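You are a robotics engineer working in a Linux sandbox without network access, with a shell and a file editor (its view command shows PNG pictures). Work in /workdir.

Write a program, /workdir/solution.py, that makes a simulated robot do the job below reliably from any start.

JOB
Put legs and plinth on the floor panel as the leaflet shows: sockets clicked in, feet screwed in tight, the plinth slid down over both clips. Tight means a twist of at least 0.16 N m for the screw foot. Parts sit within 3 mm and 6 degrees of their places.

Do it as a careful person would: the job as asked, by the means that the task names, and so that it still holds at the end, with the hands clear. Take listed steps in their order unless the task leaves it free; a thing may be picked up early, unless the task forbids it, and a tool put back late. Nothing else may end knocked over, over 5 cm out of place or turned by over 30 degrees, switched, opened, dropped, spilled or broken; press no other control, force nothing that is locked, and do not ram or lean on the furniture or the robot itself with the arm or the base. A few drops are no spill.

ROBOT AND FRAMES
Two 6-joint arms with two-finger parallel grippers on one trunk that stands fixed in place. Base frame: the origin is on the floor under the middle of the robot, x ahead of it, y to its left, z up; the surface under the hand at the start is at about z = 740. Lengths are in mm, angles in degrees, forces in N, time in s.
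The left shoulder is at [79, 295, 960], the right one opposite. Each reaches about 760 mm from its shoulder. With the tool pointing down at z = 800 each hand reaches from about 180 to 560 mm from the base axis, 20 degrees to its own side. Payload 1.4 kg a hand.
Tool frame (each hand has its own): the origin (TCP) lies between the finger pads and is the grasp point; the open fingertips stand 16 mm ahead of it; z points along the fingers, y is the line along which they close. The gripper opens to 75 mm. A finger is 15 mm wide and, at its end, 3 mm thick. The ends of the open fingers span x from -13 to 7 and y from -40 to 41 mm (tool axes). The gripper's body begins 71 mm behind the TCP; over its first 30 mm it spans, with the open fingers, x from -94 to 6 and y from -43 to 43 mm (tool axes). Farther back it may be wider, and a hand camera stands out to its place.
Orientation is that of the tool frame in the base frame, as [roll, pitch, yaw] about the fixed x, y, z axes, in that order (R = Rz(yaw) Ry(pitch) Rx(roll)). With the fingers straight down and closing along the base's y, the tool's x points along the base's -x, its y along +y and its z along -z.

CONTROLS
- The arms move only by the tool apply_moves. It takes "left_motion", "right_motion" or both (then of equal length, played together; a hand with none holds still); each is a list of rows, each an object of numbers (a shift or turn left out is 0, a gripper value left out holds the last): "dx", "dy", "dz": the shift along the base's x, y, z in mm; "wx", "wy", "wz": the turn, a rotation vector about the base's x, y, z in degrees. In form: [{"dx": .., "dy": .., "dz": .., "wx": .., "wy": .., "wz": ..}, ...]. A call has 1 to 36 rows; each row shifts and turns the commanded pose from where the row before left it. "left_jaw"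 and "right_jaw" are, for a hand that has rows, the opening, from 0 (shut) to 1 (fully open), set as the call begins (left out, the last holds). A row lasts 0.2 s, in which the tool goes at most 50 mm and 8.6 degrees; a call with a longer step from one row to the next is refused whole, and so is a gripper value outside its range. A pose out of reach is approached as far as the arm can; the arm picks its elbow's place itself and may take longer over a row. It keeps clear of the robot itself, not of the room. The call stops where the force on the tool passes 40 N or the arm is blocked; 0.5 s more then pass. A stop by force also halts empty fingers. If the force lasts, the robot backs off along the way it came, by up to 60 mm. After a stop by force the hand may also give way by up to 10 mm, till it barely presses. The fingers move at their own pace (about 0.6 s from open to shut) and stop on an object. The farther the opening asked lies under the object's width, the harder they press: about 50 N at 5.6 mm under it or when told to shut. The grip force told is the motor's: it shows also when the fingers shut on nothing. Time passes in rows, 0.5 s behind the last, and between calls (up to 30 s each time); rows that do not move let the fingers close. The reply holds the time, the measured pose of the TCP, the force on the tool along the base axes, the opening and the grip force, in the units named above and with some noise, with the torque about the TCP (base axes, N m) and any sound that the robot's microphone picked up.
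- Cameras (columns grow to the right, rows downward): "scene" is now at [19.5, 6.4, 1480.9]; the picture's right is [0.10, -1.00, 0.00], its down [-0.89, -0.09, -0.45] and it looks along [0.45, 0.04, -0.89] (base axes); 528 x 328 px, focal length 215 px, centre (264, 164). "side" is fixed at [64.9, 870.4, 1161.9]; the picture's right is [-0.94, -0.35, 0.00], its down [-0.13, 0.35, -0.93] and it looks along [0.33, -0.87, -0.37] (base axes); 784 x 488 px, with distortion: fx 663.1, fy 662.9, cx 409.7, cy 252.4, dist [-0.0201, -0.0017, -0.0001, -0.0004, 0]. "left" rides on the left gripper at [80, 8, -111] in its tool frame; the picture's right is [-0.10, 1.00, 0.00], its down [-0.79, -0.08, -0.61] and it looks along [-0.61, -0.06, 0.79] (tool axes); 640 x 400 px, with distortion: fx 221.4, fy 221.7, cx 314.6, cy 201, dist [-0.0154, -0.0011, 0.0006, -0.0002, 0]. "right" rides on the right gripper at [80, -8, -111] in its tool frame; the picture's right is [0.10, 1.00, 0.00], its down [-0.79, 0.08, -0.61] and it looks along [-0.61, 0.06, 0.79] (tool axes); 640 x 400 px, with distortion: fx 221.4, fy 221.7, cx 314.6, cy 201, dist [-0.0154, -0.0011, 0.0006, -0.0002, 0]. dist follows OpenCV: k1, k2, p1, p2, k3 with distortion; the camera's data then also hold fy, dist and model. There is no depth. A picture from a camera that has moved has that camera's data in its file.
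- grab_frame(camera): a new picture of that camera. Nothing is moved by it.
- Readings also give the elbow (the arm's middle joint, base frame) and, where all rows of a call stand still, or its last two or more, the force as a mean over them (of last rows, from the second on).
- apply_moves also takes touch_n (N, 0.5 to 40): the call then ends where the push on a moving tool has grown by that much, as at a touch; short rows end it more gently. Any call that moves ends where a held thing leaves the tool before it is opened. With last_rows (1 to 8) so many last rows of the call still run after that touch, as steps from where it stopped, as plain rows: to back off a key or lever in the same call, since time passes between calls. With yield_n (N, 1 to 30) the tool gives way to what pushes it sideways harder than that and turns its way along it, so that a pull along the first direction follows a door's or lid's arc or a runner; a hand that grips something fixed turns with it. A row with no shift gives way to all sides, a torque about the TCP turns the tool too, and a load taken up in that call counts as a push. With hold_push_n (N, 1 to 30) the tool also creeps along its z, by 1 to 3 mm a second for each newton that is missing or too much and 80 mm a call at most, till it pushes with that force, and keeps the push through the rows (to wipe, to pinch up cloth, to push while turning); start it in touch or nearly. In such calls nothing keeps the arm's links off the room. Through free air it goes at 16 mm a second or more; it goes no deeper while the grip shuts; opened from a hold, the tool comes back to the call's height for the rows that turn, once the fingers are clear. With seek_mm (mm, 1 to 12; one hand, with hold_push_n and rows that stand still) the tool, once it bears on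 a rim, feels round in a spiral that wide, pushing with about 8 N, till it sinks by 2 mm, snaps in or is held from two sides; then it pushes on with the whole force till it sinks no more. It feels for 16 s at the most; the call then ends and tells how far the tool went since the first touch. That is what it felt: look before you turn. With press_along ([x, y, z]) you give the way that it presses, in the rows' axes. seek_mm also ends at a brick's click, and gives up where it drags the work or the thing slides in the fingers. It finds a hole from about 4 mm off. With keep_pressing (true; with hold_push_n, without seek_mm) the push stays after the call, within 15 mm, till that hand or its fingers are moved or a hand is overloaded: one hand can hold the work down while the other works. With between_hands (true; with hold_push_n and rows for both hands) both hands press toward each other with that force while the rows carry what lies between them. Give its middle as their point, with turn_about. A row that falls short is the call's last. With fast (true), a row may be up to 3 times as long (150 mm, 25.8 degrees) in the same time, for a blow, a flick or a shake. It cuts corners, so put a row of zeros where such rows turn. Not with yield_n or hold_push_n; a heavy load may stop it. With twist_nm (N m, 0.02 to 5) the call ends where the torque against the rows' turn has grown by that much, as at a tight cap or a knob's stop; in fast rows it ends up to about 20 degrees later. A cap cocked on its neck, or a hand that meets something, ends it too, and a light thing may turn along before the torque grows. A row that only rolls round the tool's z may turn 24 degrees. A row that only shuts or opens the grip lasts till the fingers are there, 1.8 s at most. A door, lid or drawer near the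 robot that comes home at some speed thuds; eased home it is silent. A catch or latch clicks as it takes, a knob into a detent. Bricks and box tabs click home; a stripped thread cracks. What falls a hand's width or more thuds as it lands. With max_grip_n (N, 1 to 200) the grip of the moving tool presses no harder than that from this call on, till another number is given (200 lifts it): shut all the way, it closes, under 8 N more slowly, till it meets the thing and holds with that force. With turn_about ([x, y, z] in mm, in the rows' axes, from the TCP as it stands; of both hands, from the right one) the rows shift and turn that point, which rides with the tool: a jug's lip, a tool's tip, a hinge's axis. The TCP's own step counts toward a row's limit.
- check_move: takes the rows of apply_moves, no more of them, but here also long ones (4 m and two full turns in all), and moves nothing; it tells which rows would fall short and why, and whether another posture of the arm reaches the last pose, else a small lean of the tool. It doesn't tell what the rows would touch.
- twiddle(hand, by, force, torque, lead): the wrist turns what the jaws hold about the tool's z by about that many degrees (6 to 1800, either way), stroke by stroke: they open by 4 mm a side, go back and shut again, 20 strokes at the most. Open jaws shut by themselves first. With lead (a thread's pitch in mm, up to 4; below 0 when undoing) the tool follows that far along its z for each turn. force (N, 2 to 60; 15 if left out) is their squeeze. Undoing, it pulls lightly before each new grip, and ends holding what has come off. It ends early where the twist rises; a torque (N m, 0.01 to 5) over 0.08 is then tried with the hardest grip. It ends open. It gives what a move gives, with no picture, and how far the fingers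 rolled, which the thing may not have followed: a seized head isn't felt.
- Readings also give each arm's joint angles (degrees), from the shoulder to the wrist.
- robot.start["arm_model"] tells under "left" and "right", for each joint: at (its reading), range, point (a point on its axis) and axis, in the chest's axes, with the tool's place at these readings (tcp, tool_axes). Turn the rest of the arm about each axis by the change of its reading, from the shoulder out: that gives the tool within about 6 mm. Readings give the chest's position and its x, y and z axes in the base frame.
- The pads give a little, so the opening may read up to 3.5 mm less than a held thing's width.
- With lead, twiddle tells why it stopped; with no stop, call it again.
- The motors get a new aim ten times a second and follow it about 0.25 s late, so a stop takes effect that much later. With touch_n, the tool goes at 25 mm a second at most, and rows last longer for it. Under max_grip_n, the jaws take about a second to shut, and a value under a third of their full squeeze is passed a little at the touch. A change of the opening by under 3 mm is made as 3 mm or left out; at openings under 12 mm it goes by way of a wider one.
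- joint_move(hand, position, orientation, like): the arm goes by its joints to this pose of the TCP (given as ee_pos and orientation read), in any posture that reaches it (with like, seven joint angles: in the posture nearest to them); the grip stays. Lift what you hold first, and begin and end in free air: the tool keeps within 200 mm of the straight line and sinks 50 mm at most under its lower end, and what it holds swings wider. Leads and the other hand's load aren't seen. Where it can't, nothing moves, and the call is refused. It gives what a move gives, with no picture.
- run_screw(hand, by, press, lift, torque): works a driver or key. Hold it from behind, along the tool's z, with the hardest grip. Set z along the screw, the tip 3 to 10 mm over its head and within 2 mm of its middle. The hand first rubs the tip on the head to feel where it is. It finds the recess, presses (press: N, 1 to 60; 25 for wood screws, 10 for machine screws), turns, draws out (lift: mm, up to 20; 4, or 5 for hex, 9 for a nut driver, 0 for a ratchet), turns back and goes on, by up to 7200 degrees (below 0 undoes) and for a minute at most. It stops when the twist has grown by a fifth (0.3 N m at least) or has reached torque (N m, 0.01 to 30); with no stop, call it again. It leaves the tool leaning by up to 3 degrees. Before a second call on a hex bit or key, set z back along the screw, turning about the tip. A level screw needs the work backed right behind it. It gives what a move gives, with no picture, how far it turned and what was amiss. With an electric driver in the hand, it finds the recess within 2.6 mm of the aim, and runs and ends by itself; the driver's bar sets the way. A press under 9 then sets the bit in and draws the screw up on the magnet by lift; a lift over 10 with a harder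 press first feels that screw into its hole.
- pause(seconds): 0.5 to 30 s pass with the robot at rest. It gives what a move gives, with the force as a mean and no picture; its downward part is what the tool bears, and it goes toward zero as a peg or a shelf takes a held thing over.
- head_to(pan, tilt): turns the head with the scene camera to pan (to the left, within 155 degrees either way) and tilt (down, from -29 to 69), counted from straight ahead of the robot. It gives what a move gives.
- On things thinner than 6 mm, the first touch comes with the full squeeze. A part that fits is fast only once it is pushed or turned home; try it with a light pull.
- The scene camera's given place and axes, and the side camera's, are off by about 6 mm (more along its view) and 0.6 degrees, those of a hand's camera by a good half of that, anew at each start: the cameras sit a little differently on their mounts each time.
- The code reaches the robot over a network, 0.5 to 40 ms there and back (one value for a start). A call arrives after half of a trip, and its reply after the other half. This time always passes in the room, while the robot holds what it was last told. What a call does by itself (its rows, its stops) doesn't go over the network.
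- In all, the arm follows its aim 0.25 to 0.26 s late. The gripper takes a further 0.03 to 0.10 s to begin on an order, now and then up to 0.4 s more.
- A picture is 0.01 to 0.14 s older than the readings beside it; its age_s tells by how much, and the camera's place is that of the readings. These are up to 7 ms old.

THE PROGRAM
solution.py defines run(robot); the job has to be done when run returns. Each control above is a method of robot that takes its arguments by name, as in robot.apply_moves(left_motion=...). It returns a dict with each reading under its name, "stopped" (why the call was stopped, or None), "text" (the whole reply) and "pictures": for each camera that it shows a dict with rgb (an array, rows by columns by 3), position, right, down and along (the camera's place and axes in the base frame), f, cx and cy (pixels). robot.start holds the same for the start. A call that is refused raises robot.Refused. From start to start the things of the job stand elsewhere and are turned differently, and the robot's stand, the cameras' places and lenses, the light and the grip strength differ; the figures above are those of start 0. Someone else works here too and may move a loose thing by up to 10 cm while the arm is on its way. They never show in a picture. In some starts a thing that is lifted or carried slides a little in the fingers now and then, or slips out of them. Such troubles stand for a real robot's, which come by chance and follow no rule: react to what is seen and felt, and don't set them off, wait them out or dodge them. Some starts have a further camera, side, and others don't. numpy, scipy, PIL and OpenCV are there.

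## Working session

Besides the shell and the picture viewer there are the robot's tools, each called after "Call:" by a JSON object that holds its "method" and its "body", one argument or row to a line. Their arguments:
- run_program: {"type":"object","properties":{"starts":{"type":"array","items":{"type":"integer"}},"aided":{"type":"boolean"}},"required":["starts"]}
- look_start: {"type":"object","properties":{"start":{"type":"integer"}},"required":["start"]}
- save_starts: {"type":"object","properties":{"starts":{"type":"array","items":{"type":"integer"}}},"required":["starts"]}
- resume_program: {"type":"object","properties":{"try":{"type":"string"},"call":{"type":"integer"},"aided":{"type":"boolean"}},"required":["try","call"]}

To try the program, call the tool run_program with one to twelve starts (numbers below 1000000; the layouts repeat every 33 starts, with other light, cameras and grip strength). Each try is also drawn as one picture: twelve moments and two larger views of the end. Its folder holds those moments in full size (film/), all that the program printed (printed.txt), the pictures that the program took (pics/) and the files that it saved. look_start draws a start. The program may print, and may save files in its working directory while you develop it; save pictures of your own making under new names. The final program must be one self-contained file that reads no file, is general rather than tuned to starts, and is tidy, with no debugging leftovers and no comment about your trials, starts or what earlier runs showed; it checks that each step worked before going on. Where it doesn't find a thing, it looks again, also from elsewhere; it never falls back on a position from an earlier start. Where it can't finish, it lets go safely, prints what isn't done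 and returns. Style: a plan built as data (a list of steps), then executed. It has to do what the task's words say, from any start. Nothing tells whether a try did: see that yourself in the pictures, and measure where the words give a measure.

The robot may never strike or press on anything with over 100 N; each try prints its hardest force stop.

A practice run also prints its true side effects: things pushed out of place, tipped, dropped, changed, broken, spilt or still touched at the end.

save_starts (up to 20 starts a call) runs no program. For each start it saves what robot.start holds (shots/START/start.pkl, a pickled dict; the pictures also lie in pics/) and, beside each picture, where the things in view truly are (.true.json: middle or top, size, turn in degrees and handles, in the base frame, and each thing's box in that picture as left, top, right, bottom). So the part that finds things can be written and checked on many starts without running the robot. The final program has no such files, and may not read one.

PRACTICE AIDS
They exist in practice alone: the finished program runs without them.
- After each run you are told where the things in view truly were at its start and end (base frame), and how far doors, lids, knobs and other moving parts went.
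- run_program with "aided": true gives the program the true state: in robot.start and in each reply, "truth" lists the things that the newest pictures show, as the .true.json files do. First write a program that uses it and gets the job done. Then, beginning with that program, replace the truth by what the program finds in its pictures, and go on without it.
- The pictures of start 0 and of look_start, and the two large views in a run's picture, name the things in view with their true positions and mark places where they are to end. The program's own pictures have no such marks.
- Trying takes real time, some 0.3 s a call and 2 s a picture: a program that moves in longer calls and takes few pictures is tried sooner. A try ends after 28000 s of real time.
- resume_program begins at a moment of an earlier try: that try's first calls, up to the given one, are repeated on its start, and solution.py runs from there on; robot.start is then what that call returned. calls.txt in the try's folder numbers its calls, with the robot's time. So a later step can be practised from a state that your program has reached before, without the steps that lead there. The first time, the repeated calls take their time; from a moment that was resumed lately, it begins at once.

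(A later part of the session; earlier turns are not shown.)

```bash
cd /workdir; cat src/60_grasps.py src/65_bench.py
```

```text
# ---------------------------------------------------------------- choosing grasps

PICK_LIFT = 35
REGRASP_COST = 6.0


@dataclass(eq=False)
class Grasps:
    """Tool poses in a part's frame, the part's width between the fingers, and what speaks against each."""

    tools: np.ndarray
    widths: np.ndarray
    costs: np.ndarray


def opening_for(width):
    return min(FULL_OPENING, width + 20)


def grasps_at(point, width, ahead, yaws, pitches, cost=0.0, corner=0):
    """Grasps that have a point that far ahead of the TCP; leaning, they rise by the fingertip's corner."""
    return [(pose(point + UP * corner * abs(math.sin(math.radians(pitch)))) @ pointing(yaw, pitch) @ pose((0, 0, -ahead)),
             width, cost + min(abs(pitch - 5), 75) / 30) for yaw in yaws for pitch in pitches]


@functools.cache
def grasps_on(kind):
    leans, all_round = range(-30, 71, 5), range(0, 360, 15)
    if kind is SOCKETS:
        entries = grasps_at(UP * (PLATE + 3), 38, 16, range(30, 360, 60), leans, corner=6)
        entries += grasps_at(UP * 18, 38, 10, range(30, 360, 60), range(-90, 121, 10), cost=3)
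    elif kind is TUBES:
        entries = grasps_at(UP * 66, 33, 6, all_round, range(-170, 181, 10))
        entries += grasps_at(UP * 36, 33, 6, all_round, range(-165, 181, 15), cost=1)
    elif kind is CLIPS:
        entries = grasps_at(UP * 3, 42, 16, range(0, 360, 10), leans, corner=5)
    elif kind is FEET:
        entries = grasps_at(UP * (FOOT_HEIGHT - DISC), 54, 16, all_round, leans, corner=5)
        entries += grasps_at(UP * (FOOT_HEIGHT - DISC / 2), 54, 8, all_round, range(-165, 181, 15), cost=3)
    else:
        entries = [entry for x in range(-60, 61, 20) for entry in
                   grasps_at(np.array([x, BOARD / 2, 80]), BOARD, 0, (0, 180), range(-40, 61, 5), cost=abs(x) / 12)]
        entries += [entry for x in (-105, 105) for yaw, sign in ((90, 1), (270, -1)) for entry in
                    grasps_at(np.array([x, -4.5, 36]), 29, 16, (yaw,), sign * np.arange(40, 91, 5), cost=4)]
    tools, widths, costs = map(np.array, zip(*entries))
    free = np.ones(len(tools), bool)
    for width in np.unique(widths):
        for opening in (width + 7, opening_for(width)):
            tips, rest = (gaps(carry(tools, points), [(kind.shape, pose())]) for points in hand_points(round(opening)))
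            free &= (widths != width) | ((tips > 0) & (rest > 2))
    return Grasps(tools[free], widths[free], costs[free])


def hover_of(tools, lift):
    return raised(tools, lift) @ pose((0, 0, -30))


def approach_joints(arm, tools, lift):
    return [arm.build.joints(t) for t in (tools, raised(tools, lift), hover_of(tools, lift))]


def reach_costs(arm, tools, lift):
    """How awkward it is for the arm to come down to each of these tool poses (inf: it can't)."""
    costs = np.full(len(tools), np.inf)
    distance = np.hypot(tools[:, 0, 3] - 60, tools[:, 1, 3] - 300 * arm.side)
    some = (tools[:, 2, 2] < 0.1) & (np.abs(tools[:, 2, 1]) < 0.8) & (distance < 780)
    stages = approach_joints(arm, tools[some], lift)
    joints, room = stages[0], np.min([joint_room(joints) for joints in stages], axis=0)
    awkward = ((joints[:, 4] - 90) / 60) ** 2 + (joints[:, 5] / 110) ** 2 + 12 / np.maximum(room, 1)
    awkward += np.maximum(50 - joints[:, 2], 0) / 15 + np.maximum(distance[some] - 430, 0) / 60
    costs[some] = np.where(room > 4, awkward, np.inf)
    return costs


def crowding(arm, tools, widths, lift, obstacles):
    """What the nearness of other things adds to the cost of each tool pose (inf: the hand would touch)."""
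    costs = np.zeros(len(tools))
    for width in np.unique(widths):
        some = widths == width
        tips, rest = np.min([clearance(arm, joints, opening_for(width), obstacles)
                             for joints in approach_joints(arm, tools[some], lift)], axis=0)
        costs[some] = np.where((tips > 0.5) & (rest > 4), 6 / np.maximum(tips + 2, 1) + 25 / np.maximum(rest, 1), np.inf)
    return costs


@dataclass
class Move:
    """The first hop of a part's way: who takes it how, and where to. last: that is where it is to end."""

    cost: float
    arm: Arm
    grasp: np.ndarray
    width: float
    goal: np.ndarray
    last: bool


def cheapest_chain(costs, own, ends):
    """Hops (site, grasp, site) from site 0 to one of the sites 1 to ends, by a table of site and grasp costs."""
    reached, chains = np.r_[0, np.full(len(costs) - 1, np.inf)], [[]] * len(costs)
    best = np.inf, []
    for hop in range(3):
        leaving = reached[:, None] + costs
        origins = leaving.argmin(0)
        arriving = leaving.min(0) + own + REGRASP_COST * (hop > 0) + costs
        chains = [chains[origins[grasp]] + [(origins[grasp], grasp, site)] for site, grasp in enumerate(arriving.argmin(1))]
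        reached = arriving.min(1)
        end = 1 + reached[1:ends + 1].argmin()
        if reached[end] < best[0]:
            best = reached[end], chains[end]
        reached[:ends + 1] = np.inf
    return best


def best_move(arms, grasps, sites, ends, obstacles, holder=None):
    """Sites are (pose, lift): where the part is, then so many ends, then where it may be set down between.

    holder: the arm that has the part in the last of the grasps already."""
    size, hope = len(grasps.costs), 1.5  # hope: the crowding that is assumed till it has been worked out
    own = np.tile(grasps.costs, 2)
    costs = hope + np.array([np.concatenate([reach_costs(arm, place @ grasps.tools, lift) for arm in arms])
                             for place, lift in sites], np.float32)
    known = ~np.isfinite(costs)
    if holder:
        costs[0], known[0] = np.inf, True
        costs[0, (arms.index(holder) + 1) * size - 1] = 0
    for _ in range(400):
        total, chain = cheapest_chain(costs, own, ends)
        if not chain:
            return None
        if all(known[a, grasp] and known[b, grasp] for a, grasp, b in chain):
            _, grasp, site = chain[0]
            return Move(total, arms[grasp // size], grasps.tools[grasp % size], grasps.widths[grasp % size],
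                        sites[site][0], site <= ends)
        for a, grasp, b in chain:
            first = grasp // size * size
            for site in (a, b):
                ranks = np.where(known[site], np.inf, costs[a] + costs[b] + own)[first:first + size]
                some = np.argsort(ranks)[:min(np.isfinite(ranks).sum(), 150 if site == 0 else 30)]
                place, lift = sites[site]
                costs[site, first + some] += crowding(arms[grasp // size], place @ grasps.tools[some],
                                                      grasps.widths[some], lift, obstacles) - hope
                known[site, first + some] = True
    return None
# ---------------------------------------------------------------- knowing what is where

LOOKOUTS = ((470, 230, 930, 0, 25), (360, 230, 920, 0, 0), (260, 240, 930, 0, -12),
            (270, 450, 930, 10, -12), (370, 450, 920, 0, 0), (470, 430, 930, 0, 25))  # x, y, z, yaw, pitch
PARKING = (270, 430, 960, 20, 5)
RESTING_SPOTS = ((0, -10), (0, -85), (0, 65), (-85, -10), (85, -10))  # on the panel, between the legs
UNSEEN_THINGS = Shape([box((150, 900), (-700, 700), (700, 858))], spacing=900)
BUMP = Shape([box((-7, 7), (-7, 7), (-30, 0))], spacing=50)


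def posture(arm, x, y, z, yaw, pitch):
    return arm.build.joints(shifted(pointing(yaw * arm.side, pitch), (x, y * arm.side, z)))


def leg_slots(kind, count=4):
    return [Slot(f"{kind.name} {k + 1}", kind, spot) for k, spot in enumerate(LEG_PLACES[:count])]


class Bench:
    """The two arms, and what is known of the panel and the parts."""

    def __init__(self, robot):
        self.robot = robot
        self.arms = [Arm(robot, "left", 1), Arm(robot, "right", -1)]
        self.panel = self.first_panel = self.hold = None
        self.loose, self.bumps, self.setbacks = [], [], 0
        self.slots = [*leg_slots(SOCKETS), *leg_slots(TUBES), *leg_slots(CLIPS, 2),
                      Slot("plinth", PLINTHS, (0, LEG_PLACES[0][1] + TAB_END + 1.5)), *leg_slots(FEET)]

    def other(self, arm):
        return self.arms[arm is self.arms[0]]

    def things(self, but=None):
        """Shapes and poses of the parts."""
        parts = self.loose + [slot.part for slot in self.slots if slot.part]
        return [(part.kind.shape, part.place) for part in parts if part is not but]

    def obstacles(self, but=None, wary=False):
        """wary: things may stand where they aren't known to."""
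        obstacles = [(BASE_PLATE, pose()), *self.bumps, *self.things(but)]
        if self.panel is not None:
            obstacles += [(PANEL, self.panel), (LEAFLET, pose((self.first_panel[0, 3] + 230, self.first_panel[1, 3], 0)))]
        return obstacles + [(UNSEEN_THINGS, pose())] * wary

    def move_panel(self, seen):
        panel = pose((*seen[:2, 3], PANEL_Z), (0, 0, heading(seen[:, 0])))
        for slot in self.slots:
            if slot.part:
                slot.part.place = panel @ inverse(self.panel) @ slot.part.place
        self.panel = panel

    def park(self, arm, wary=False):
        goal = posture(arm, *PARKING)
        if np.abs(arm.aim - goal).max() > 2:
            travel(arm, goal, self.obstacles(wary=wary))

    def pictures(self, arm, postures):
        self.park(self.other(arm), wary=True)
        for joints in postures:
            travel(arm, joints, self.obstacles(wary=True))
            yield arm.look()

    def pictures_of(self, arm, marks, count, pool):
        return self.pictures(arm, viewpoints(arm, marks, self.obstacles(wary=True), count, pool=pool))

    def lookout_pictures(self, arm):
        return list(self.pictures(arm, [posture(arm, *lookout) for lookout in LOOKOUTS]))

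    def calibrate(self):
        """Find the panel, and by it the errors of both arms. Gives the pictures that were taken."""
        for arm in self.arms:
            self.park(arm, wary=True)
        for pan, tilt in ((0, 62), (12, 55), (-12, 68)):
            self.robot.head_to(pan=pan, tilt=tilt)
            panel = find_panel(View(self.robot.grab_frame(camera="scene")["pictures"]["scene"]))
            if panel is not None:
                break
        else:
            raise Setback("the floor panel wasn't found")
        self.panel = self.first_panel = panel
        calibration, views = Calibration(self.arms, panel), []
        for arm in self.arms:
            sighted = 0
            for count in (8, 13):
                if sighted < 6:
                    for view in self.pictures_of(arm, carry(calibration.panel, PANEL_MARKS), count, 0.25):
                        sighted += bool(calibration.add(view))
                        views.append(view)
            if sighted < 6:
                raise Setback(f"the {arm.name} hand's camera didn't make out the floor panel")
            views += self.lookout_pictures(arm)
        self.panel = self.first_panel = calibration.panel
        for view in views:
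            view.arm.place_camera(view)
        for arm in self.arms:
            arm.white = panel_white([view for view in views if view.arm is arm], self.panel)
        return views

    def look_over_panel(self):
        """Find the panel again and see that what was put in is still in. Gives the pictures."""
        views = [view for arm in self.arms for view in self.pictures_of(arm, carry(self.panel, PANEL_MARKS), 3, 0.25)]
        seen = see_panel(self.panel, views, self.things())
        seen = seek_panel(self.panel, views, []) if seen is None else seen
        if seen is None:
            raise Setback("the floor panel wasn't found again")
        self.move_panel(seen)
        for slot in self.slots:
            if slot.part and self.sits(slot, views, self.panel, leeway=2) is False:
                self.loose.append(slot.part)
                slot.part, slot.fast = None, False
        return views

    def missing(self):
        found = self.loose + [slot.part for slot in self.slots if slot.part]
        counts = {kind: kind.count - sum(part.kind is kind for part in found) for kind in KINDS}
        return {kind: count for kind, count in counts.items() if count}

    def find_loose(self, views):
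        """Find all parts that aren't in yet; what the pictures leave unexplained is looked at from nearer."""
        self.loose = [part for part in self.loose if self.confirm(part, best_views(views, centre_of(part), 4), 0.48)]
        visited = []
        for closer in (True, True, False):
            known = [(PANEL, self.panel), *self.things()]
            self.loose += [Part(kind, fit.place) for kind, fit, _ in find_parts(self.missing(), views, self.panel, known)]
            for kind, count in self.missing().items() if closer else ():
                spots = [spot for spot in colour_peaks(kind.colour, views, self.panel)
                         if gaps(spot[None, None], [(PANEL, self.panel), *self.things()])[0] > 8
                         and all(np.linalg.norm(spot - other) > 80 for other in visited)]
                for spot in spots[:count + 1]:
                    visited.append(spot)
                    views = views + list(self.pictures_of(self.arms[int(spot[1] < 0)], spot + ring(40, 0, 8), 2, 0.04))

    def survey(self):
        if self.arms[0].white is None or self.arms[1].white is None:
            views = self.calibrate()
        else:
            views = self.look_over_panel()
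            views += [view for arm in self.arms[::-1] if self.loose or self.missing() for view in self.lookout_pictures(arm)]
        self.find_loose(views)

    def confirm(self, part, views, least=0.42, spread=1.0):
        """Refine a loose part's pose by pictures. Tells whether it is there."""
        kind = part.kind
        slack = spread * np.array((4, 4, 2.5, 1, 1, 2) if kind is PLINTHS else (4, 4, 2.5, 3, 3, 20 if kind is TUBES else 6))
        fits = [locate(kind.shape, guess, views, doubt(slack, guess), self.things(part)) for guess in look_alikes(kind, part.place)]
        fit = max(fits, key=lambda f: f.support + 0.03 * (f is fits[0]))
        there = fit.support > least and fit.seen > 15 and contour_score(kind, fit.place[None], views, 2.5)[0] > 0.12
        if there:
            part.place = fit.place
        return there

    def sits(self, slot, views, panel, leeway=1.0):
        """Whether pictures show the slot's part in its place (None: they show too little to tell)."""
        kind, seat = slot.kind, slot.nearest(panel, slot.part.place)
        slack = (2, 2, 2, 0.7, 0.7, 0.7) if kind is PLINTHS else (2.5, 2.5, 3.5, 2, 2, 4)
        fit = locate(kind.shape, seat, views, doubt(slack, seat), self.things(slot.part))
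        miss = np.abs(step_to(seat, fit.place))
        limits = leeway * np.array([3.5, 3.5, 3.5, 5, 5, 180 if kind.round else 5])
        if fit.seen < 25:
            return None
        return bool(fit.support > 0.3 / leeway and (miss < limits).all())

    def resting_sites(self, part):
        """Poses, on the panel and where it lies now, in which a part can be set down."""
        kind, others = part.kind, self.things(part)
        turns = [turn(stand) for stand in kind.stands]
        spots = list(carry(self.panel, np.c_[RESTING_SPOTS, np.zeros(len(RESTING_SPOTS))]))
        if kind is TUBES and abs(tilt_of(part.place) - 90) < 20:
            axis = part.place[:3, 2]
            turns = [*turns[:1], turn(unit(np.cross(UP, axis)) * (90 - tilt_of(part.place))) @ part.place[:3, :3]]
        if kind is PLINTHS and abs(tilt_of(part.place) - 90) < 8 and lowest(kind, part.place) < TABLE_Z + 5:
            spots.append(np.r_[centre_of(part)[:2], TABLE_Z])
        sites = []
        for spot, axes, yaw in itertools.product(spots, turns, range(0, 360, 30)):
            axes = turn(UP * (yaw + heading(self.panel[:, 0]))) @ axes
            place = pose(spot - axes @ kind.middle, axes)
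            place = raised(place, spot[2] - lowest(kind, place))
            if gaps(carry(place, kind.shape.points[::3])[None], others)[0] > 12:
                sites.append((place, PICK_LIFT))
        return sites

    def plan_move(self, part, ends, regrasp):
        """The first hop on a part's best way to one of the ends (pose, lift); with regrasp, also by way of rests."""
        grasps, hold = grasps_on(part.kind), self.hold
        chance = np.random.default_rng(self.setbacks).uniform(0, min(self.setbacks, 2), len(grasps.costs))
        grasps = Grasps(grasps.tools, grasps.widths, grasps.costs + chance)
        if hold:
            grasps = Grasps(np.r_[grasps.tools, [inverse(hold.inside)]], np.r_[grasps.widths, hold.width], np.r_[grasps.costs, 0])
        sites = [(part.place, PICK_LIFT), *ends, *(self.resting_sites(part) if regrasp else ())]
        return best_move(self.arms, grasps, sites, len(ends), self.obstacles(part), hold and hold.arm)


def centre_of(part):
    return carry(part.place, part.kind.middle)
```

```bash
cd /workdir; cat exlib.py; echo ------; cat e5.py; echo -----; cat e6.py; echo ----; cat e7.py
```

```text
class X:
    """experiment rig: loads calibration + parts of this start"""
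    def __init__(s, robot, state=None):
        s.robot = robot; n = int(os.getcwd().split('start')[-1].split('_')[0]) if state is None else 0
        import glob; d = glob.glob(f'/workdir/runs/*_start{n}/parts.pkl')[0][:-10] if state is None else None
        st = pickle.load(open(f'{d}/state.pkl' if d else f'/workdir/runs/{state}', 'rb')); s.panel = st['panel']
        s.arms = []
        for k, (nm, sd) in enumerate((('left', 1), ('right', -1))):
            a = Arm.__new__(Arm); a.robot, a.name, a.side = robot, nm, sd; s.arms.append(a)
            a.build = Build(sd, st['mounts'][k], np.split(st['values'][:-3], 2)[k]); a.aim = st["aims"][k] if state else None; a.note(robot.start if "left_ee_pos" in robot.start else robot.pause(seconds=.5)); a.aim = a.aim if state else a.joints
        K = {k.name: k for k in KINDS}
        s.parts = [[K[k], p] for k, p in (st['parts'] if state else pickle.load(open(f'{d}/parts.pkl', 'rb')))]
        s.held = st.get('held'); s.V = []; robot.n += st.get("n", 0); s.part = s.parts[st['part']] if st.get('part') is not None else None
    def obs(s, but=None): return [(PANEL, s.panel), (BASE_PLATE, pose()), (LEAFLET, pose((s.panel[0, 3] + 230, s.panel[1, 3], 0)))] + [(p[0].shape, p[1]) for p in s.parts if p is not but]
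    def park(s, a): a.play(route(a, a.build.joints(shifted(pointing(20 * a.side, 5), (270, 430 * a.side, 960))), s.obs()), 75)
    def look(s, a):
        v = a.look(); s.V.append((a.name, s.robot.n, v.joints, v.opening)); return v
    def rep(s, a, tag, ref=None):
        e = step_to(ref, a.tool) if ref is not None else a.tool[:3, 3]
        t = [l for l in a.reply['text'].split('\n') if not l.startswith(('left_', 'right_', 'chest', 'head', 'time', 'left joints', 'right joints', 'stops so'))]
        log(f'{tag} #{s.robot.n}', e.round(1), 'lag', step_to(a.tool, a.aimed).round(1), 'F', a.force, 'T', a.torque, 'o', a.opening, *t)
    def choose(s, a, part, goals, lift, extra=0):
        G = GRASPS[part[0]]; o = s.obs(part); c0 = grasp_costs(a, G, part[1], o, 30) + G.costs + extra
        c = np.array([c0 + grasp_costs(a, G, g, o, lift, np.isfinite(c0)) for g in goals]); i, k = np.unravel_index(c.argmin(), c.shape)
        log('choose', part[0].name, c.min(), np.isfinite(c).sum(), turn_of(part[1] @ G.tools[k] @ DOWN)); return k, goals[i]
    def pick(s, a, part, k):
        G = GRASPS[part[0]]; g = G.tools[k]; o = s.obs(part)
        a.play(route(a, a.build.joints(hover_of(part[1] @ g, 30)), s.obs()), opening_for(G.widths[k]))
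        v = s.look(a); f = locate(part[0].shape, part[1], [v], doubt((4, 4, 1.5, 2, 2, 20 if part[0] is TUBES else 6)), o); log('  d', step_to(part[1], f.place))
        if part[0] in (TUBES, FEET): f.place, s.spin = f.place @ yawed(-step_to(part[1], f.place)[5]), step_to(part[1], f.place)[5]
        else: s.spin = 0
        pass; log('refit', round(f.support, 2), step_to(part[1], f.place)); part[1] = f.place
        T = part[1] @ g; a.line(raised(T, 30)); a.play(eased(a.aim, a.straight(raised(T, 3), 10))); a.settle(T); s.rep(a, 'at grasp', T)
        a.set_fingers(0); s.rep(a, 'shut', T); s.held = inverse(a.tool) @ part[1]; s.held[1, 3] = inverse(g)[1, 3] + 2 * a.side * 0; s.held = s.held @ yawed(s.spin)
        a.line(raised(a.aimed, 40), 12); s.part = part
    def carry_to(s, a, place):
        a.play(route(a, a.build.joints(place @ inverse(s.held)), s.obs(s.part), carry(s.held, s.part[0].shape.points[::5])))
    def measure(s, a, goal_rel, tag='see', loose=1):
        v = s.look(a); part = s.part; place = v.tool @ s.held; o = [(p[0].shape, p[1]) for p in s.parts if p is not part]
        fh = locate(part[0].shape, place, [v], doubt(np.array((3, 1.5, 3, 2, 7, 6)) * loose, v.tool, place[:3, 3] - v.tool[:3, 3] - 8 * v.tool[:3, 2]), o)
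        fp = locate(PANEL, s.panel, [v], doubt((4, 4, 2, .4, .4, 1.2)), o + [(part[0].shape, fh.place)], 16)
        goal = fp.place @ goal_rel
        log(f'{tag} #{s.robot.n} held {fh.support:.2f}', step_to(s.held, inverse(v.tool) @ fh.place).round(1), f'panel {fp.support:.2f}', step_to(s.panel @ goal_rel, goal).round(1), 'ERR', step_to(goal, fh.place).round(1))
        s.held = inverse(v.tool) @ fh.place
        if fp.support > .6 and np.linalg.norm(a.force) < 6: s.seen_panel = fp.place
        return goal
    def save(s, name='state'):
        log('SAVE', name, s.robot.n)
        pickle.dump(dict(n=s.robot.n, held=s.held, part=([i for i, p in enumerate(s.parts) if p is s.part] + [None])[0], aims=[a.aim for a in s.arms], values=np.r_[s.arms[0].build.errors, s.arms[1].build.errors, 0, 0, 0], panel=s.panel, mounts=[a.build.stated_mount for a in s.arms], views=s.V, calls=s.robot.calls, parts=[(k.name, p) for k, p in s.parts]), open(name + '.pkl', 'wb'))
    def align(s, a, rel, h0):
        g = s.panel @ rel
        s.carry_to(a, raised(g, h0 + 18)); g = s.measure(a, rel)
        a.play(eased(a.aim, a.straight(raised(g, h0 + 7) @ inverse(s.held), 6)))
        g = s.measure(a, rel, loose=.4); T = g @ inverse(s.held); a.settle(raised(T, h0 + 4), 1.0, 2); s.rep(a, 'hover', T)
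        return g, T
    def search(s, a, g, T, h0, plan=((7, 0), (10, 0), (10, 3), (10, -3), (13, 0), (13, 5), (13, -5)), load=2.5, sunk=2.5):
        a.line(raised(a.aimed, h0 - 2 - step_to(T, a.tool)[2]), 2); s.rep(a, 'touch', T)
        A = a.aimed @ s.held; P = g[:3, 3] + UP * h0; dq = a.build.strain(a.joints, P, -load * UP)
        a.play([a.aim + dq * f for f in (.3, .6, 1, 1)]); s.rep(a, 'load', T); ph = 0
        for r, y in plan:
            if step_to(T, a.tool)[2] < h0 - sunk: break
            t = np.arange(1, 37); env = r * np.minimum(1, (36 - t) / 6) * np.sin(t * np.pi / 4); ang = ph + t * np.pi / 32; ph += .4
            st = np.c_[env * np.cos(ang), env * np.sin(ang), 0 * t, 0 * t, 0 * t, y * np.minimum(1, t / 3)]
            a.play(a.build.joints(nudged(A, st) @ inverse(s.held)) + dq); s.rep(a, f'star{r},{y}', T)
        return step_to(T, a.tool)[2] < h0 - sunk
    def press(s, a, g, T, forces, lower=True):
        here = a.tool; base = a.joints; P = (here @ s.held)[:3, 3]
        for f in forces:
            q = base + a.build.strain(base, P, -f * UP); ok = a.play(joint_path(a, [a.aim, q], 12, 3)); s.rep(a, f'press{f}', T)
            if not ok or 'heard' in a.reply['text'] or np.linalg.norm(step_to(a.tool, a.aimed)[:3]) > 122: break
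    def release(s, a, T, w):
        a.play(joint_path(a, [a.aim, a.joints], 25, 5)); a.play([a.joints]); s.rep(a, 'unload', T); a.set_fingers(w); s.rep(a, 'open', T); a.line(raised(a.aimed, 50))
    def truth(s, name, near):
        c = [t for t in s.robot.truth if name in t['name']]; p = [t for t in s.robot.truth if 'panel' in t['name']]
        if c:
            t = min(c, key=lambda t: np.linalg.norm(np.array(t['centre']) - near[:3, 3])); log('   TRUE', t['centre'], t['yaw'], t['tilt'], t['foot_top_z'], p and (p[0]['centre'], p[0]['yaw']))
------
def run(robot):
    watchdog(2500); robot = Spy(robot); x = X(robot); a = x.arms[0]
    try:
        x.park(x.arms[1])
        socks = [p for p in x.parts if p[0] is SOCKETS]
        for leg, part in zip((1, 0, 3, 2), sorted(socks, key=lambda p: tilt_of(p[1]))):
            rels = [pose((*LEG_PLACES[leg], 0), (0, 0, y)) for y in (0, 180)]
            k, g = x.choose(a, part, [x.panel @ r for r in rels], 20); rel = inverse(x.panel) @ g
            x.pick(a, part, k); g, T = x.align(a, rel, 10)
            ok = x.search(a, g, T, 10); x.measure(a, rel, loose=.4)
            if ok: x.press(a, g, T, (8, 14, 20, 25, 30, 34, 38))
            x.measure(a, rel, loose=.4)
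            x.release(a, T, 60); part[1] = x.panel @ rel; x.look(a); x.truth('socket', part[1]); x.save(f's{leg}')
    except Exception: log(traceback.format_exc())
    x.save()
-----
def run(robot):
    watchdog(2500); robot = Spy(robot); x = X(robot, '014_start32/s2.pkl'); a = x.arms[0]
    d = pose((-1, 3, 0)); x.panel = d @ x.panel
    for p in x.parts[:]:
        if p[0] is SOCKETS: p[1] = d @ p[1]
    try:
        tubes = [p for p in x.parts if p[0] is TUBES]
        for leg, part in zip((1, 0, 3, 2), sorted(tubes, key=lambda p: -p[1][0, 3])):
            rels = [pose((*LEG_PLACES[leg], 5), (0, 0, y)) for y in range(0, 360, 60)]
            k, g = x.choose(a, part, [raised(x.panel @ r, 0) for r in rels], 30); rel = inverse(x.panel) @ g
            x.pick(a, part, k); rel = rel @ yawed(60 * round(x.spin / 60)); g, T = x.align(a, rel, 21)
            ok = x.search(a, g, T, 21, ((6, 0), (6, 8), (6, -8), (6, 16), (6, -16), (6, 24), (6, -24)), sunk=5); x.measure(a, rel, loose=.4)
            if ok: x.press(a, g, T, (5, 8, 14, 20, 25))
            x.measure(a, rel, loose=.4)
            x.release(a, T, 55); part[1] = x.panel @ rel; x.look(a); x.truth('tube', part[1]); x.save(f't{leg}')
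    except Exception: log(traceback.format_exc())
    x.save()
----
def run(robot):
    watchdog(2500); robot = Spy(robot); x = X(robot, '015_start32/t2.pkl'); a = x.arms[1]
    for p in x.parts:
        if p[0] is TUBES: p[1] = raised(p[1], 1)
    try:
        x.park(x.arms[0])
        clips = [p for p in x.parts if p[0] is CLIPS]
        for leg, part in zip((1, 0), sorted(clips, key=lambda p: -p[1][0, 3])):
            rel = pose((*LEG_PLACES[leg], 26))
            k, g = x.choose(a, part, [x.panel @ rel], 95)
            x.pick(a, part, k); g, T = x.align(a, rel, 70)
            ok = x.search(a, g, T, 70, ((6, 0), (9, 0), (12, 0)), sunk=4); x.measure(a, rel, loose=.4)
            if ok:
                for h in (50, 35, 20, 8, 0): a.line(raised(T, h), 5); x.rep(a, f'down{h}', T)
                x.press(a, g, T, (3, 6, 10, 15))
            x.measure(a, rel, loose=.4)
            x.release(a, T, 64); a.line(raised(a.aimed, 50)); part[1] = x.panel @ rel; x.look(a); x.truth('clip', part[1]); x.save(f'c{leg}')
    except Exception: log(traceback.format_exc())
    x.save()
```

```bash
cd /workdir; cat e9.py; echo ------; cat e10.py; echo -----; cat e12.py; echo ----; cat e13.py; echo; cat dev.py; cat tr.py; cat lg.sh lg2.sh
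```

```text
def run(robot):
    watchdog(2500); robot = Spy(robot); x = X(robot, '018_start32/p0.pkl'); a = x.arms[1]; b = x.arms[0]
    try:
        part = x.part; rel = pose((0, 80 + 37, 0)); g = x.panel @ rel; out = g[:3, 1]; P = shifted(raised(g, 50), out * 14)
        W = lambda q: a.build.strain(q, carry(a.build.tool(q) @ x.held, [(0, 8, 50)])[0], UP * 3.0)
        def go(place, push=0, mm=8):
            q = a.build.joints(place @ inverse(x.held)); a.play(eased(a.aim, joint_path(a, [a.aim, q + W(q) + a.build.strain(q, carry(place, [(0, 0, 30)])[0], -out * push) + a.trim], mm, 3)))
        a.trim = 0; go(P, mm=20); x.rep(a, 'over', P @ inverse(x.held))
        part[1] = P; r = np.random.default_rng(0); C = []; marks = np.r_[carry(P, box((-149, -105, 105, 149), (0,), (0, 50))), carry(x.panel, box((-149, 149), (50, 150), (0,)))]
        O = x.obs() + [(hand_shape(14), a.tool), (Shape([CAMERA_STALK]), a.tool)]
        for k in range(6000):
            T = shifted(pointing(r.uniform(-120, 120), r.uniform(-30, 60), r.uniform(-40, 40)), r.uniform((200, -50, 880), (500, 400, 1000))); q = b.build.joints(T)
            if joint_room(q) < 6: continue
            cam = T @ b.build.mount; l = carry(inverse(cam), marks); sh = (np.abs(l[:, :2]) < l[:, 2:] * (1.3, .82)).all(1) & ~hand_shape(75).hides(carry(inverse(T), marks), b.build.mount[:3, 3], 3)
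            if carry(inverse(P), [cam[:3, 3]])[0, 1] < -80: C.append(((sh / np.linalg.norm(l, axis=1) ** .5).sum(), q, sh.sum()))
        C = sorted(C, key=lambda c: -c[0])[:100]; ok = np.minimum(*clearance(b, np.array([c[1] for c in C]), 75, O)) > 30; c = [c for c, o in zip(C, ok) if o][0]; log(c, b.build.tool(c[1])[:3, 3])
        b.play(route(b, c[1], O), 75)
        def see(tag, loose=1):
            v = x.look(b); a.play([a.aim]); place = a.tool @ x.held; o = [(p[0].shape, p[1]) for p in x.parts if p is not part] + [(hand_shape(14), a.tool)]
            fh = locate(PLINTH, place, [v], doubt(np.array((3, 3, 3, 1, 2, 1)) * loose, place), o); fp = locate(PANEL, x.panel, [v], doubt((3, 3, 2, .4, .4, .6)), o + [(PLINTH, fh.place)], 16)
            goal = fp.place @ rel; log(f'{tag} #{robot.n} held {fh.support:.2f}', step_to(place, fh.place).round(1), f'panel {fp.support:.2f}', step_to(g, goal).round(1), 'ERR', step_to(goal, fh.place).round(1))
            x.held = inverse(a.tool) @ fh.place; x.truth('short', place); return goal
        G = see('see'); T = G @ inverse(x.held); P = shifted(raised(G, 27), out * 14); go(P); a.settle(P @ inverse(x.held)); x.rep(a, 'beside', T)
        G = see('see', .5); T = G @ inverse(x.held); P = shifted(raised(G, 27), out * 4); go(P, mm=4); a.settle(P @ inverse(x.held)); x.rep(a, 'near', T)
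        q = a.build.joints(P @ inverse(x.held)); a.trim = a.aim - q - W(q); log('trim', a.trim)
        go(raised(G, 27), 2.5, 4); x.rep(a, 'against', T); see('see', .4); x.save('p1')
        for h in (17, 8, 0, -10):
            go(raised(G, h), 2.5, 3); x.rep(a, f'down{h}', T)
        see('see', .4)
        x.release(a, T, 40); a.line(raised(a.aimed, 40)); part[1] = g; x.look(b); x.truth('short', g); x.park(a); x.park(b); x.save('p2')
    except Exception: log(traceback.format_exc())
    x.save()
------
def run(robot):
    watchdog(2500); robot = Spy(robot); x = X(robot, '019_start32/p1.pkl'); a = x.arms[1]; b = x.arms[0]
    a.joints = a.aim; a.play([a.aim])
    try:
        part = x.part; rel = pose((0, 80 + 37, 0)); G = shifted(x.panel @ rel, (-.9, -1.8, 1)); out = G[:3, 1]; T = G @ inverse(x.held)
        def q_of(place, push=0, down=0):
            q = a.build.joints(place @ inverse(x.held)); return q + a.build.strain(q, carry(place, [(0, 8, 50)])[0], UP * (3.0 - down)) + a.build.strain(q, carry(place, [(0, 0, 30)])[0], -out * push)
        for h, dn, amp in ((20, 0, 0), (14, 2, 4), (10, 3, 7), (4, 3, 7), (0, 4, 7), (0, 6, 0)):
            q0 = a.aim; t = np.arange(1, 17)
            path = [q0 + (q_of(raised(G, h), 2, dn) - q0) * min(1, k / 6) + q_of(G @ pose((amp * np.sin(k * np.pi / 4), 0, 0))) - q_of(G) for k in t]
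            a.play(np.array(path)); x.rep(a, f'down{h}', T); x.look(b); x.truth('short', G)
            if step_to(T, a.tool)[2] < 2: break
        for pull in (0, -2, -4, 0):
            a.play(joint_path(a, [a.aim, q_of(G, pull, 3)], 6, 2)); x.rep(a, f'pull{pull}', T)
        x.release(a, T, 40); a.line(raised(a.aimed, 40)); part[1] = G; x.look(b); x.truth('short', G); x.park(a); x.park(b); x.save('p2')
    except Exception: log(traceback.format_exc())
    x.save()
-----
def run(robot):
    watchdog(2500); robot = Spy(robot); x = X(robot, '021_start32/f0.pkl'); a = x.arms[1]; part = x.part
    try:
        here = a.tool; C = here @ x.held; w = 64; T = raised(here, 17); g = C
        def at(angle, dz=0, load=0):
            q = a.build.joints(raised(pose(C[:3, 3]) @ yawed(angle) @ pose(-C[:3, 3]) @ here, dz)); return q + a.build.strain(q, C[:3, 3], -UP * load)
        for t in range(-180, 1, 30): log(t, at(t).round())
        dz = 0; done = False
        for s in range(30):
            for ang in (-33, -66, -100):
                a.play(np.array([at(t, dz, 2) for t in np.linspace(ang + 33, ang, 7)[1:]] + [at(ang, dz, 2)] * 2), twist_nm=0.1 if 0 else 0.3); 
                lag = step_to(a.tool, a.aimed)[5]
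                if ang == -100 or abs(a.torque[2]) > .1: x.rep(a, f'turn{s},{ang} lag{lag:.1f}', T)
                if a.reply['stopped'] or abs(a.torque[2]) > .2: done = True; break
            dz = step_to(here, a.tool)[2]
            if s % 3 == 0 or done: x.look(a); x.truth('foot', g)
            if done: break
            x.save(f'k{s}')
            a.play([at(-100, dz)]); a.set_fingers(w); a.play(np.array([at(t, dz) for t in np.linspace(-100, 0, 15)[1:]])); a.set_fingers(0)
        x.save('f1')
    except Exception: log(traceback.format_exc())
    x.save()
----
def run(robot):
    watchdog(2500); robot = Spy(robot); x = X(robot, '022_start32/k13.pkl'); a = x.arms[1]; part = x.part
    try:
        here = a.tool; C = here @ x.held; w = 64; T = here; g = C
        def at(angle, dz=0, load=0):
            q = a.build.joints(raised(pose(C[:3, 3]) @ yawed(angle) @ pose(-C[:3, 3]) @ here, dz)); return q + a.build.strain(q, C[:3, 3], -UP * load)
        a.play([at(0)]); a.set_fingers(w); a.play(np.array([at(t, 3) for t in np.linspace(0, 100, 15)[1:]])); a.set_fingers(0)
        a.play(np.array([at(t, 3, 1) for t in np.linspace(100, 60, 8)[1:]]))
        def step(ang):
            a.play([at(ang, 2.5, 1)] * 3); x.look(a); tt = lambda n: [t['yaw'] for t in robot.truth if n in t['name'] and np.hypot(t['centre'][0] - 438, t['centre'][1] + 52) < (30 if n != 'panel' else 400)]
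            log(ang, 'got', round(step_to(here, a.tool)[5], 1), 'Tz', a.torque[2], a.reply.get('heard'), 'foot', tt('foot'), 'tube', tt('tube'), 'sock', tt('socket'), 'panel', tt('panel'))
        for ang in (56, 52, 48, 44, 41, 38, 35, 32, 35, 38, 41, 44, 47, 50, 53, 47, 41, 35, 32, 29, 26, 23, 20, 17, 14, 10, 6): step(ang)
    except Exception: log(traceback.format_exc())
    x.save()

import glob,pickle,sys,json,time,warnings
def load(upto='99'):
    g={'__name__':'sol'};import types;m=types.ModuleType('sol');sys.modules['sol']=m
    for f in sorted(glob.glob('/workdir/src/*.py')):
        if f.split('/')[-1][:2]<=upto: exec(compile(open(f).read(),f,'exec'),m.__dict__)
    return m
S=load();globals().update({k:v for k,v in S.__dict__.items() if not k.startswith('__')})
import numpy as np,cv2
np.set_printoptions(precision=2,suppress=True,linewidth=170)
from mos import mos
def draw(v,items,scale=3,pad=25,others=(),gamma=.7,size=None):
    uv=np.concatenate([v.project(carry(T,s.points[v.open_edges(s,T,others)])) for s,T in items])
    if len(uv)==0: return np.zeros((50,50,3),np.uint8)
    a=np.maximum(uv.min(0)-pad,0).astype(int);b=(uv.max(0)+pad).astype(int)
    im=(255*(v.image[a[1]:b[1],a[0]:b[0],::-1]/255)**gamma).clip(0,255).astype(np.uint8)
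    if size: scale=size/max(im.shape[:2])
    im=cv2.resize(im,None,fx=scale,fy=scale,interpolation=cv2.INTER_CUBIC)
    for p in ((uv-a+.5)*scale-.5): cv2.circle(im,(int(round(p[0])),int(round(p[1]))),1 if scale>2 else 0,(0,0,255),-1)
    return np.ascontiguousarray(im[::-1,::-1]) if v.image.shape[1]==640 else im
def picture(run,n,cam):
    d=json.load(open(f'/workdir/runs/{run}/pics/{n:03d}_{cam}.json'));d['rgb']=cv2.imread(f'/workdir/runs/{run}/pics/{n:03d}_{cam}.png')[...,::-1];return d
def load_run(run):
    import tr
    st=pickle.load(open(f'/workdir/runs/{run}/state.pkl','rb'))
    arms=[Arm.__new__(Arm),Arm.__new__(Arm)]
    for k,(a,n,s) in enumerate(zip(arms,('left','right'),(1,-1))):
        a.name,a.side=n,s;a.build=Build(s,st['mounts'][k],np.resize(np.r_[np.split(st['values'][:-3],2)[k],0,0,0,0],21))
    V=[]
    N=[n for n,c in piclist(run) if c in('left','right')]
    if len(N)>len(st['views']): N=N[-len(st['views']):] if st['views'] else []
    for (h,_,q,o),n in zip(st['views'],N):
        v=View(picture(run,n,h));v.joints,v.opening,v.arm,v.n=q,o,arms[h=='right'],n;V.append(v.arm.place_camera(v))
    return arms,st,V
def piclist(run): return sorted((int(f.split('/')[-1].split('_')[0]),f.split('_')[-1][:-4]) for f in glob.glob(f'/workdir/runs/{run}/pics/*.png') if '/000_' not in f)
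def more_views(run,arms,opening=75):
    V=[]
    for n,c in piclist(run):
        if c in('left','right'):
            a=arms[c=='right'];v=View(picture(run,n,c));v.joints=read_joints(a.side,v.stated@inverse(a.build.stated_mount));v.opening,v.arm,v.n=opening,a,n;V.append(a.place_camera(v))
    return V
def near(V,p,d=330): return [v for v in V if np.linalg.norm(v.camera[:3,3]-p)<d and v.inside(v.project(np.array(p,float))) and not v.hidden(np.array([p],float))[0]]
import json,pickle
def truth(s):
    th={}
    for c in ['scene','left','right','side']:
        try: t=json.load(open(f'/workdir/shots/{s}/pics/000_{c}.true.json'))['things']
        except: continue
        for x in t: th[(x['name'],tuple(x['centre']))]=x
    return [th[k] for k in sorted(th)]
def start(s): return pickle.load(open(f'/workdir/shots/{s}/start.pkl','rb'))
#!/bin/bash
d=$(ls -d /workdir/runs/*_start$1 | tail -1); sed 's/  */ /g; s/\[ /[/g; s/ \]/]/g; s/-0\. /0 /g; s/\. / /g; s/\.\]/]/g' $d/log.txt
#!/bin/bash
./lg.sh $1 | cut -c1-220 | grep -v "^at grasp\|^shut\|^unload\|^open\|^touch" | sed 's/ lag \[[^]]*\]//; s/ T \[[^]]*\]//'
```

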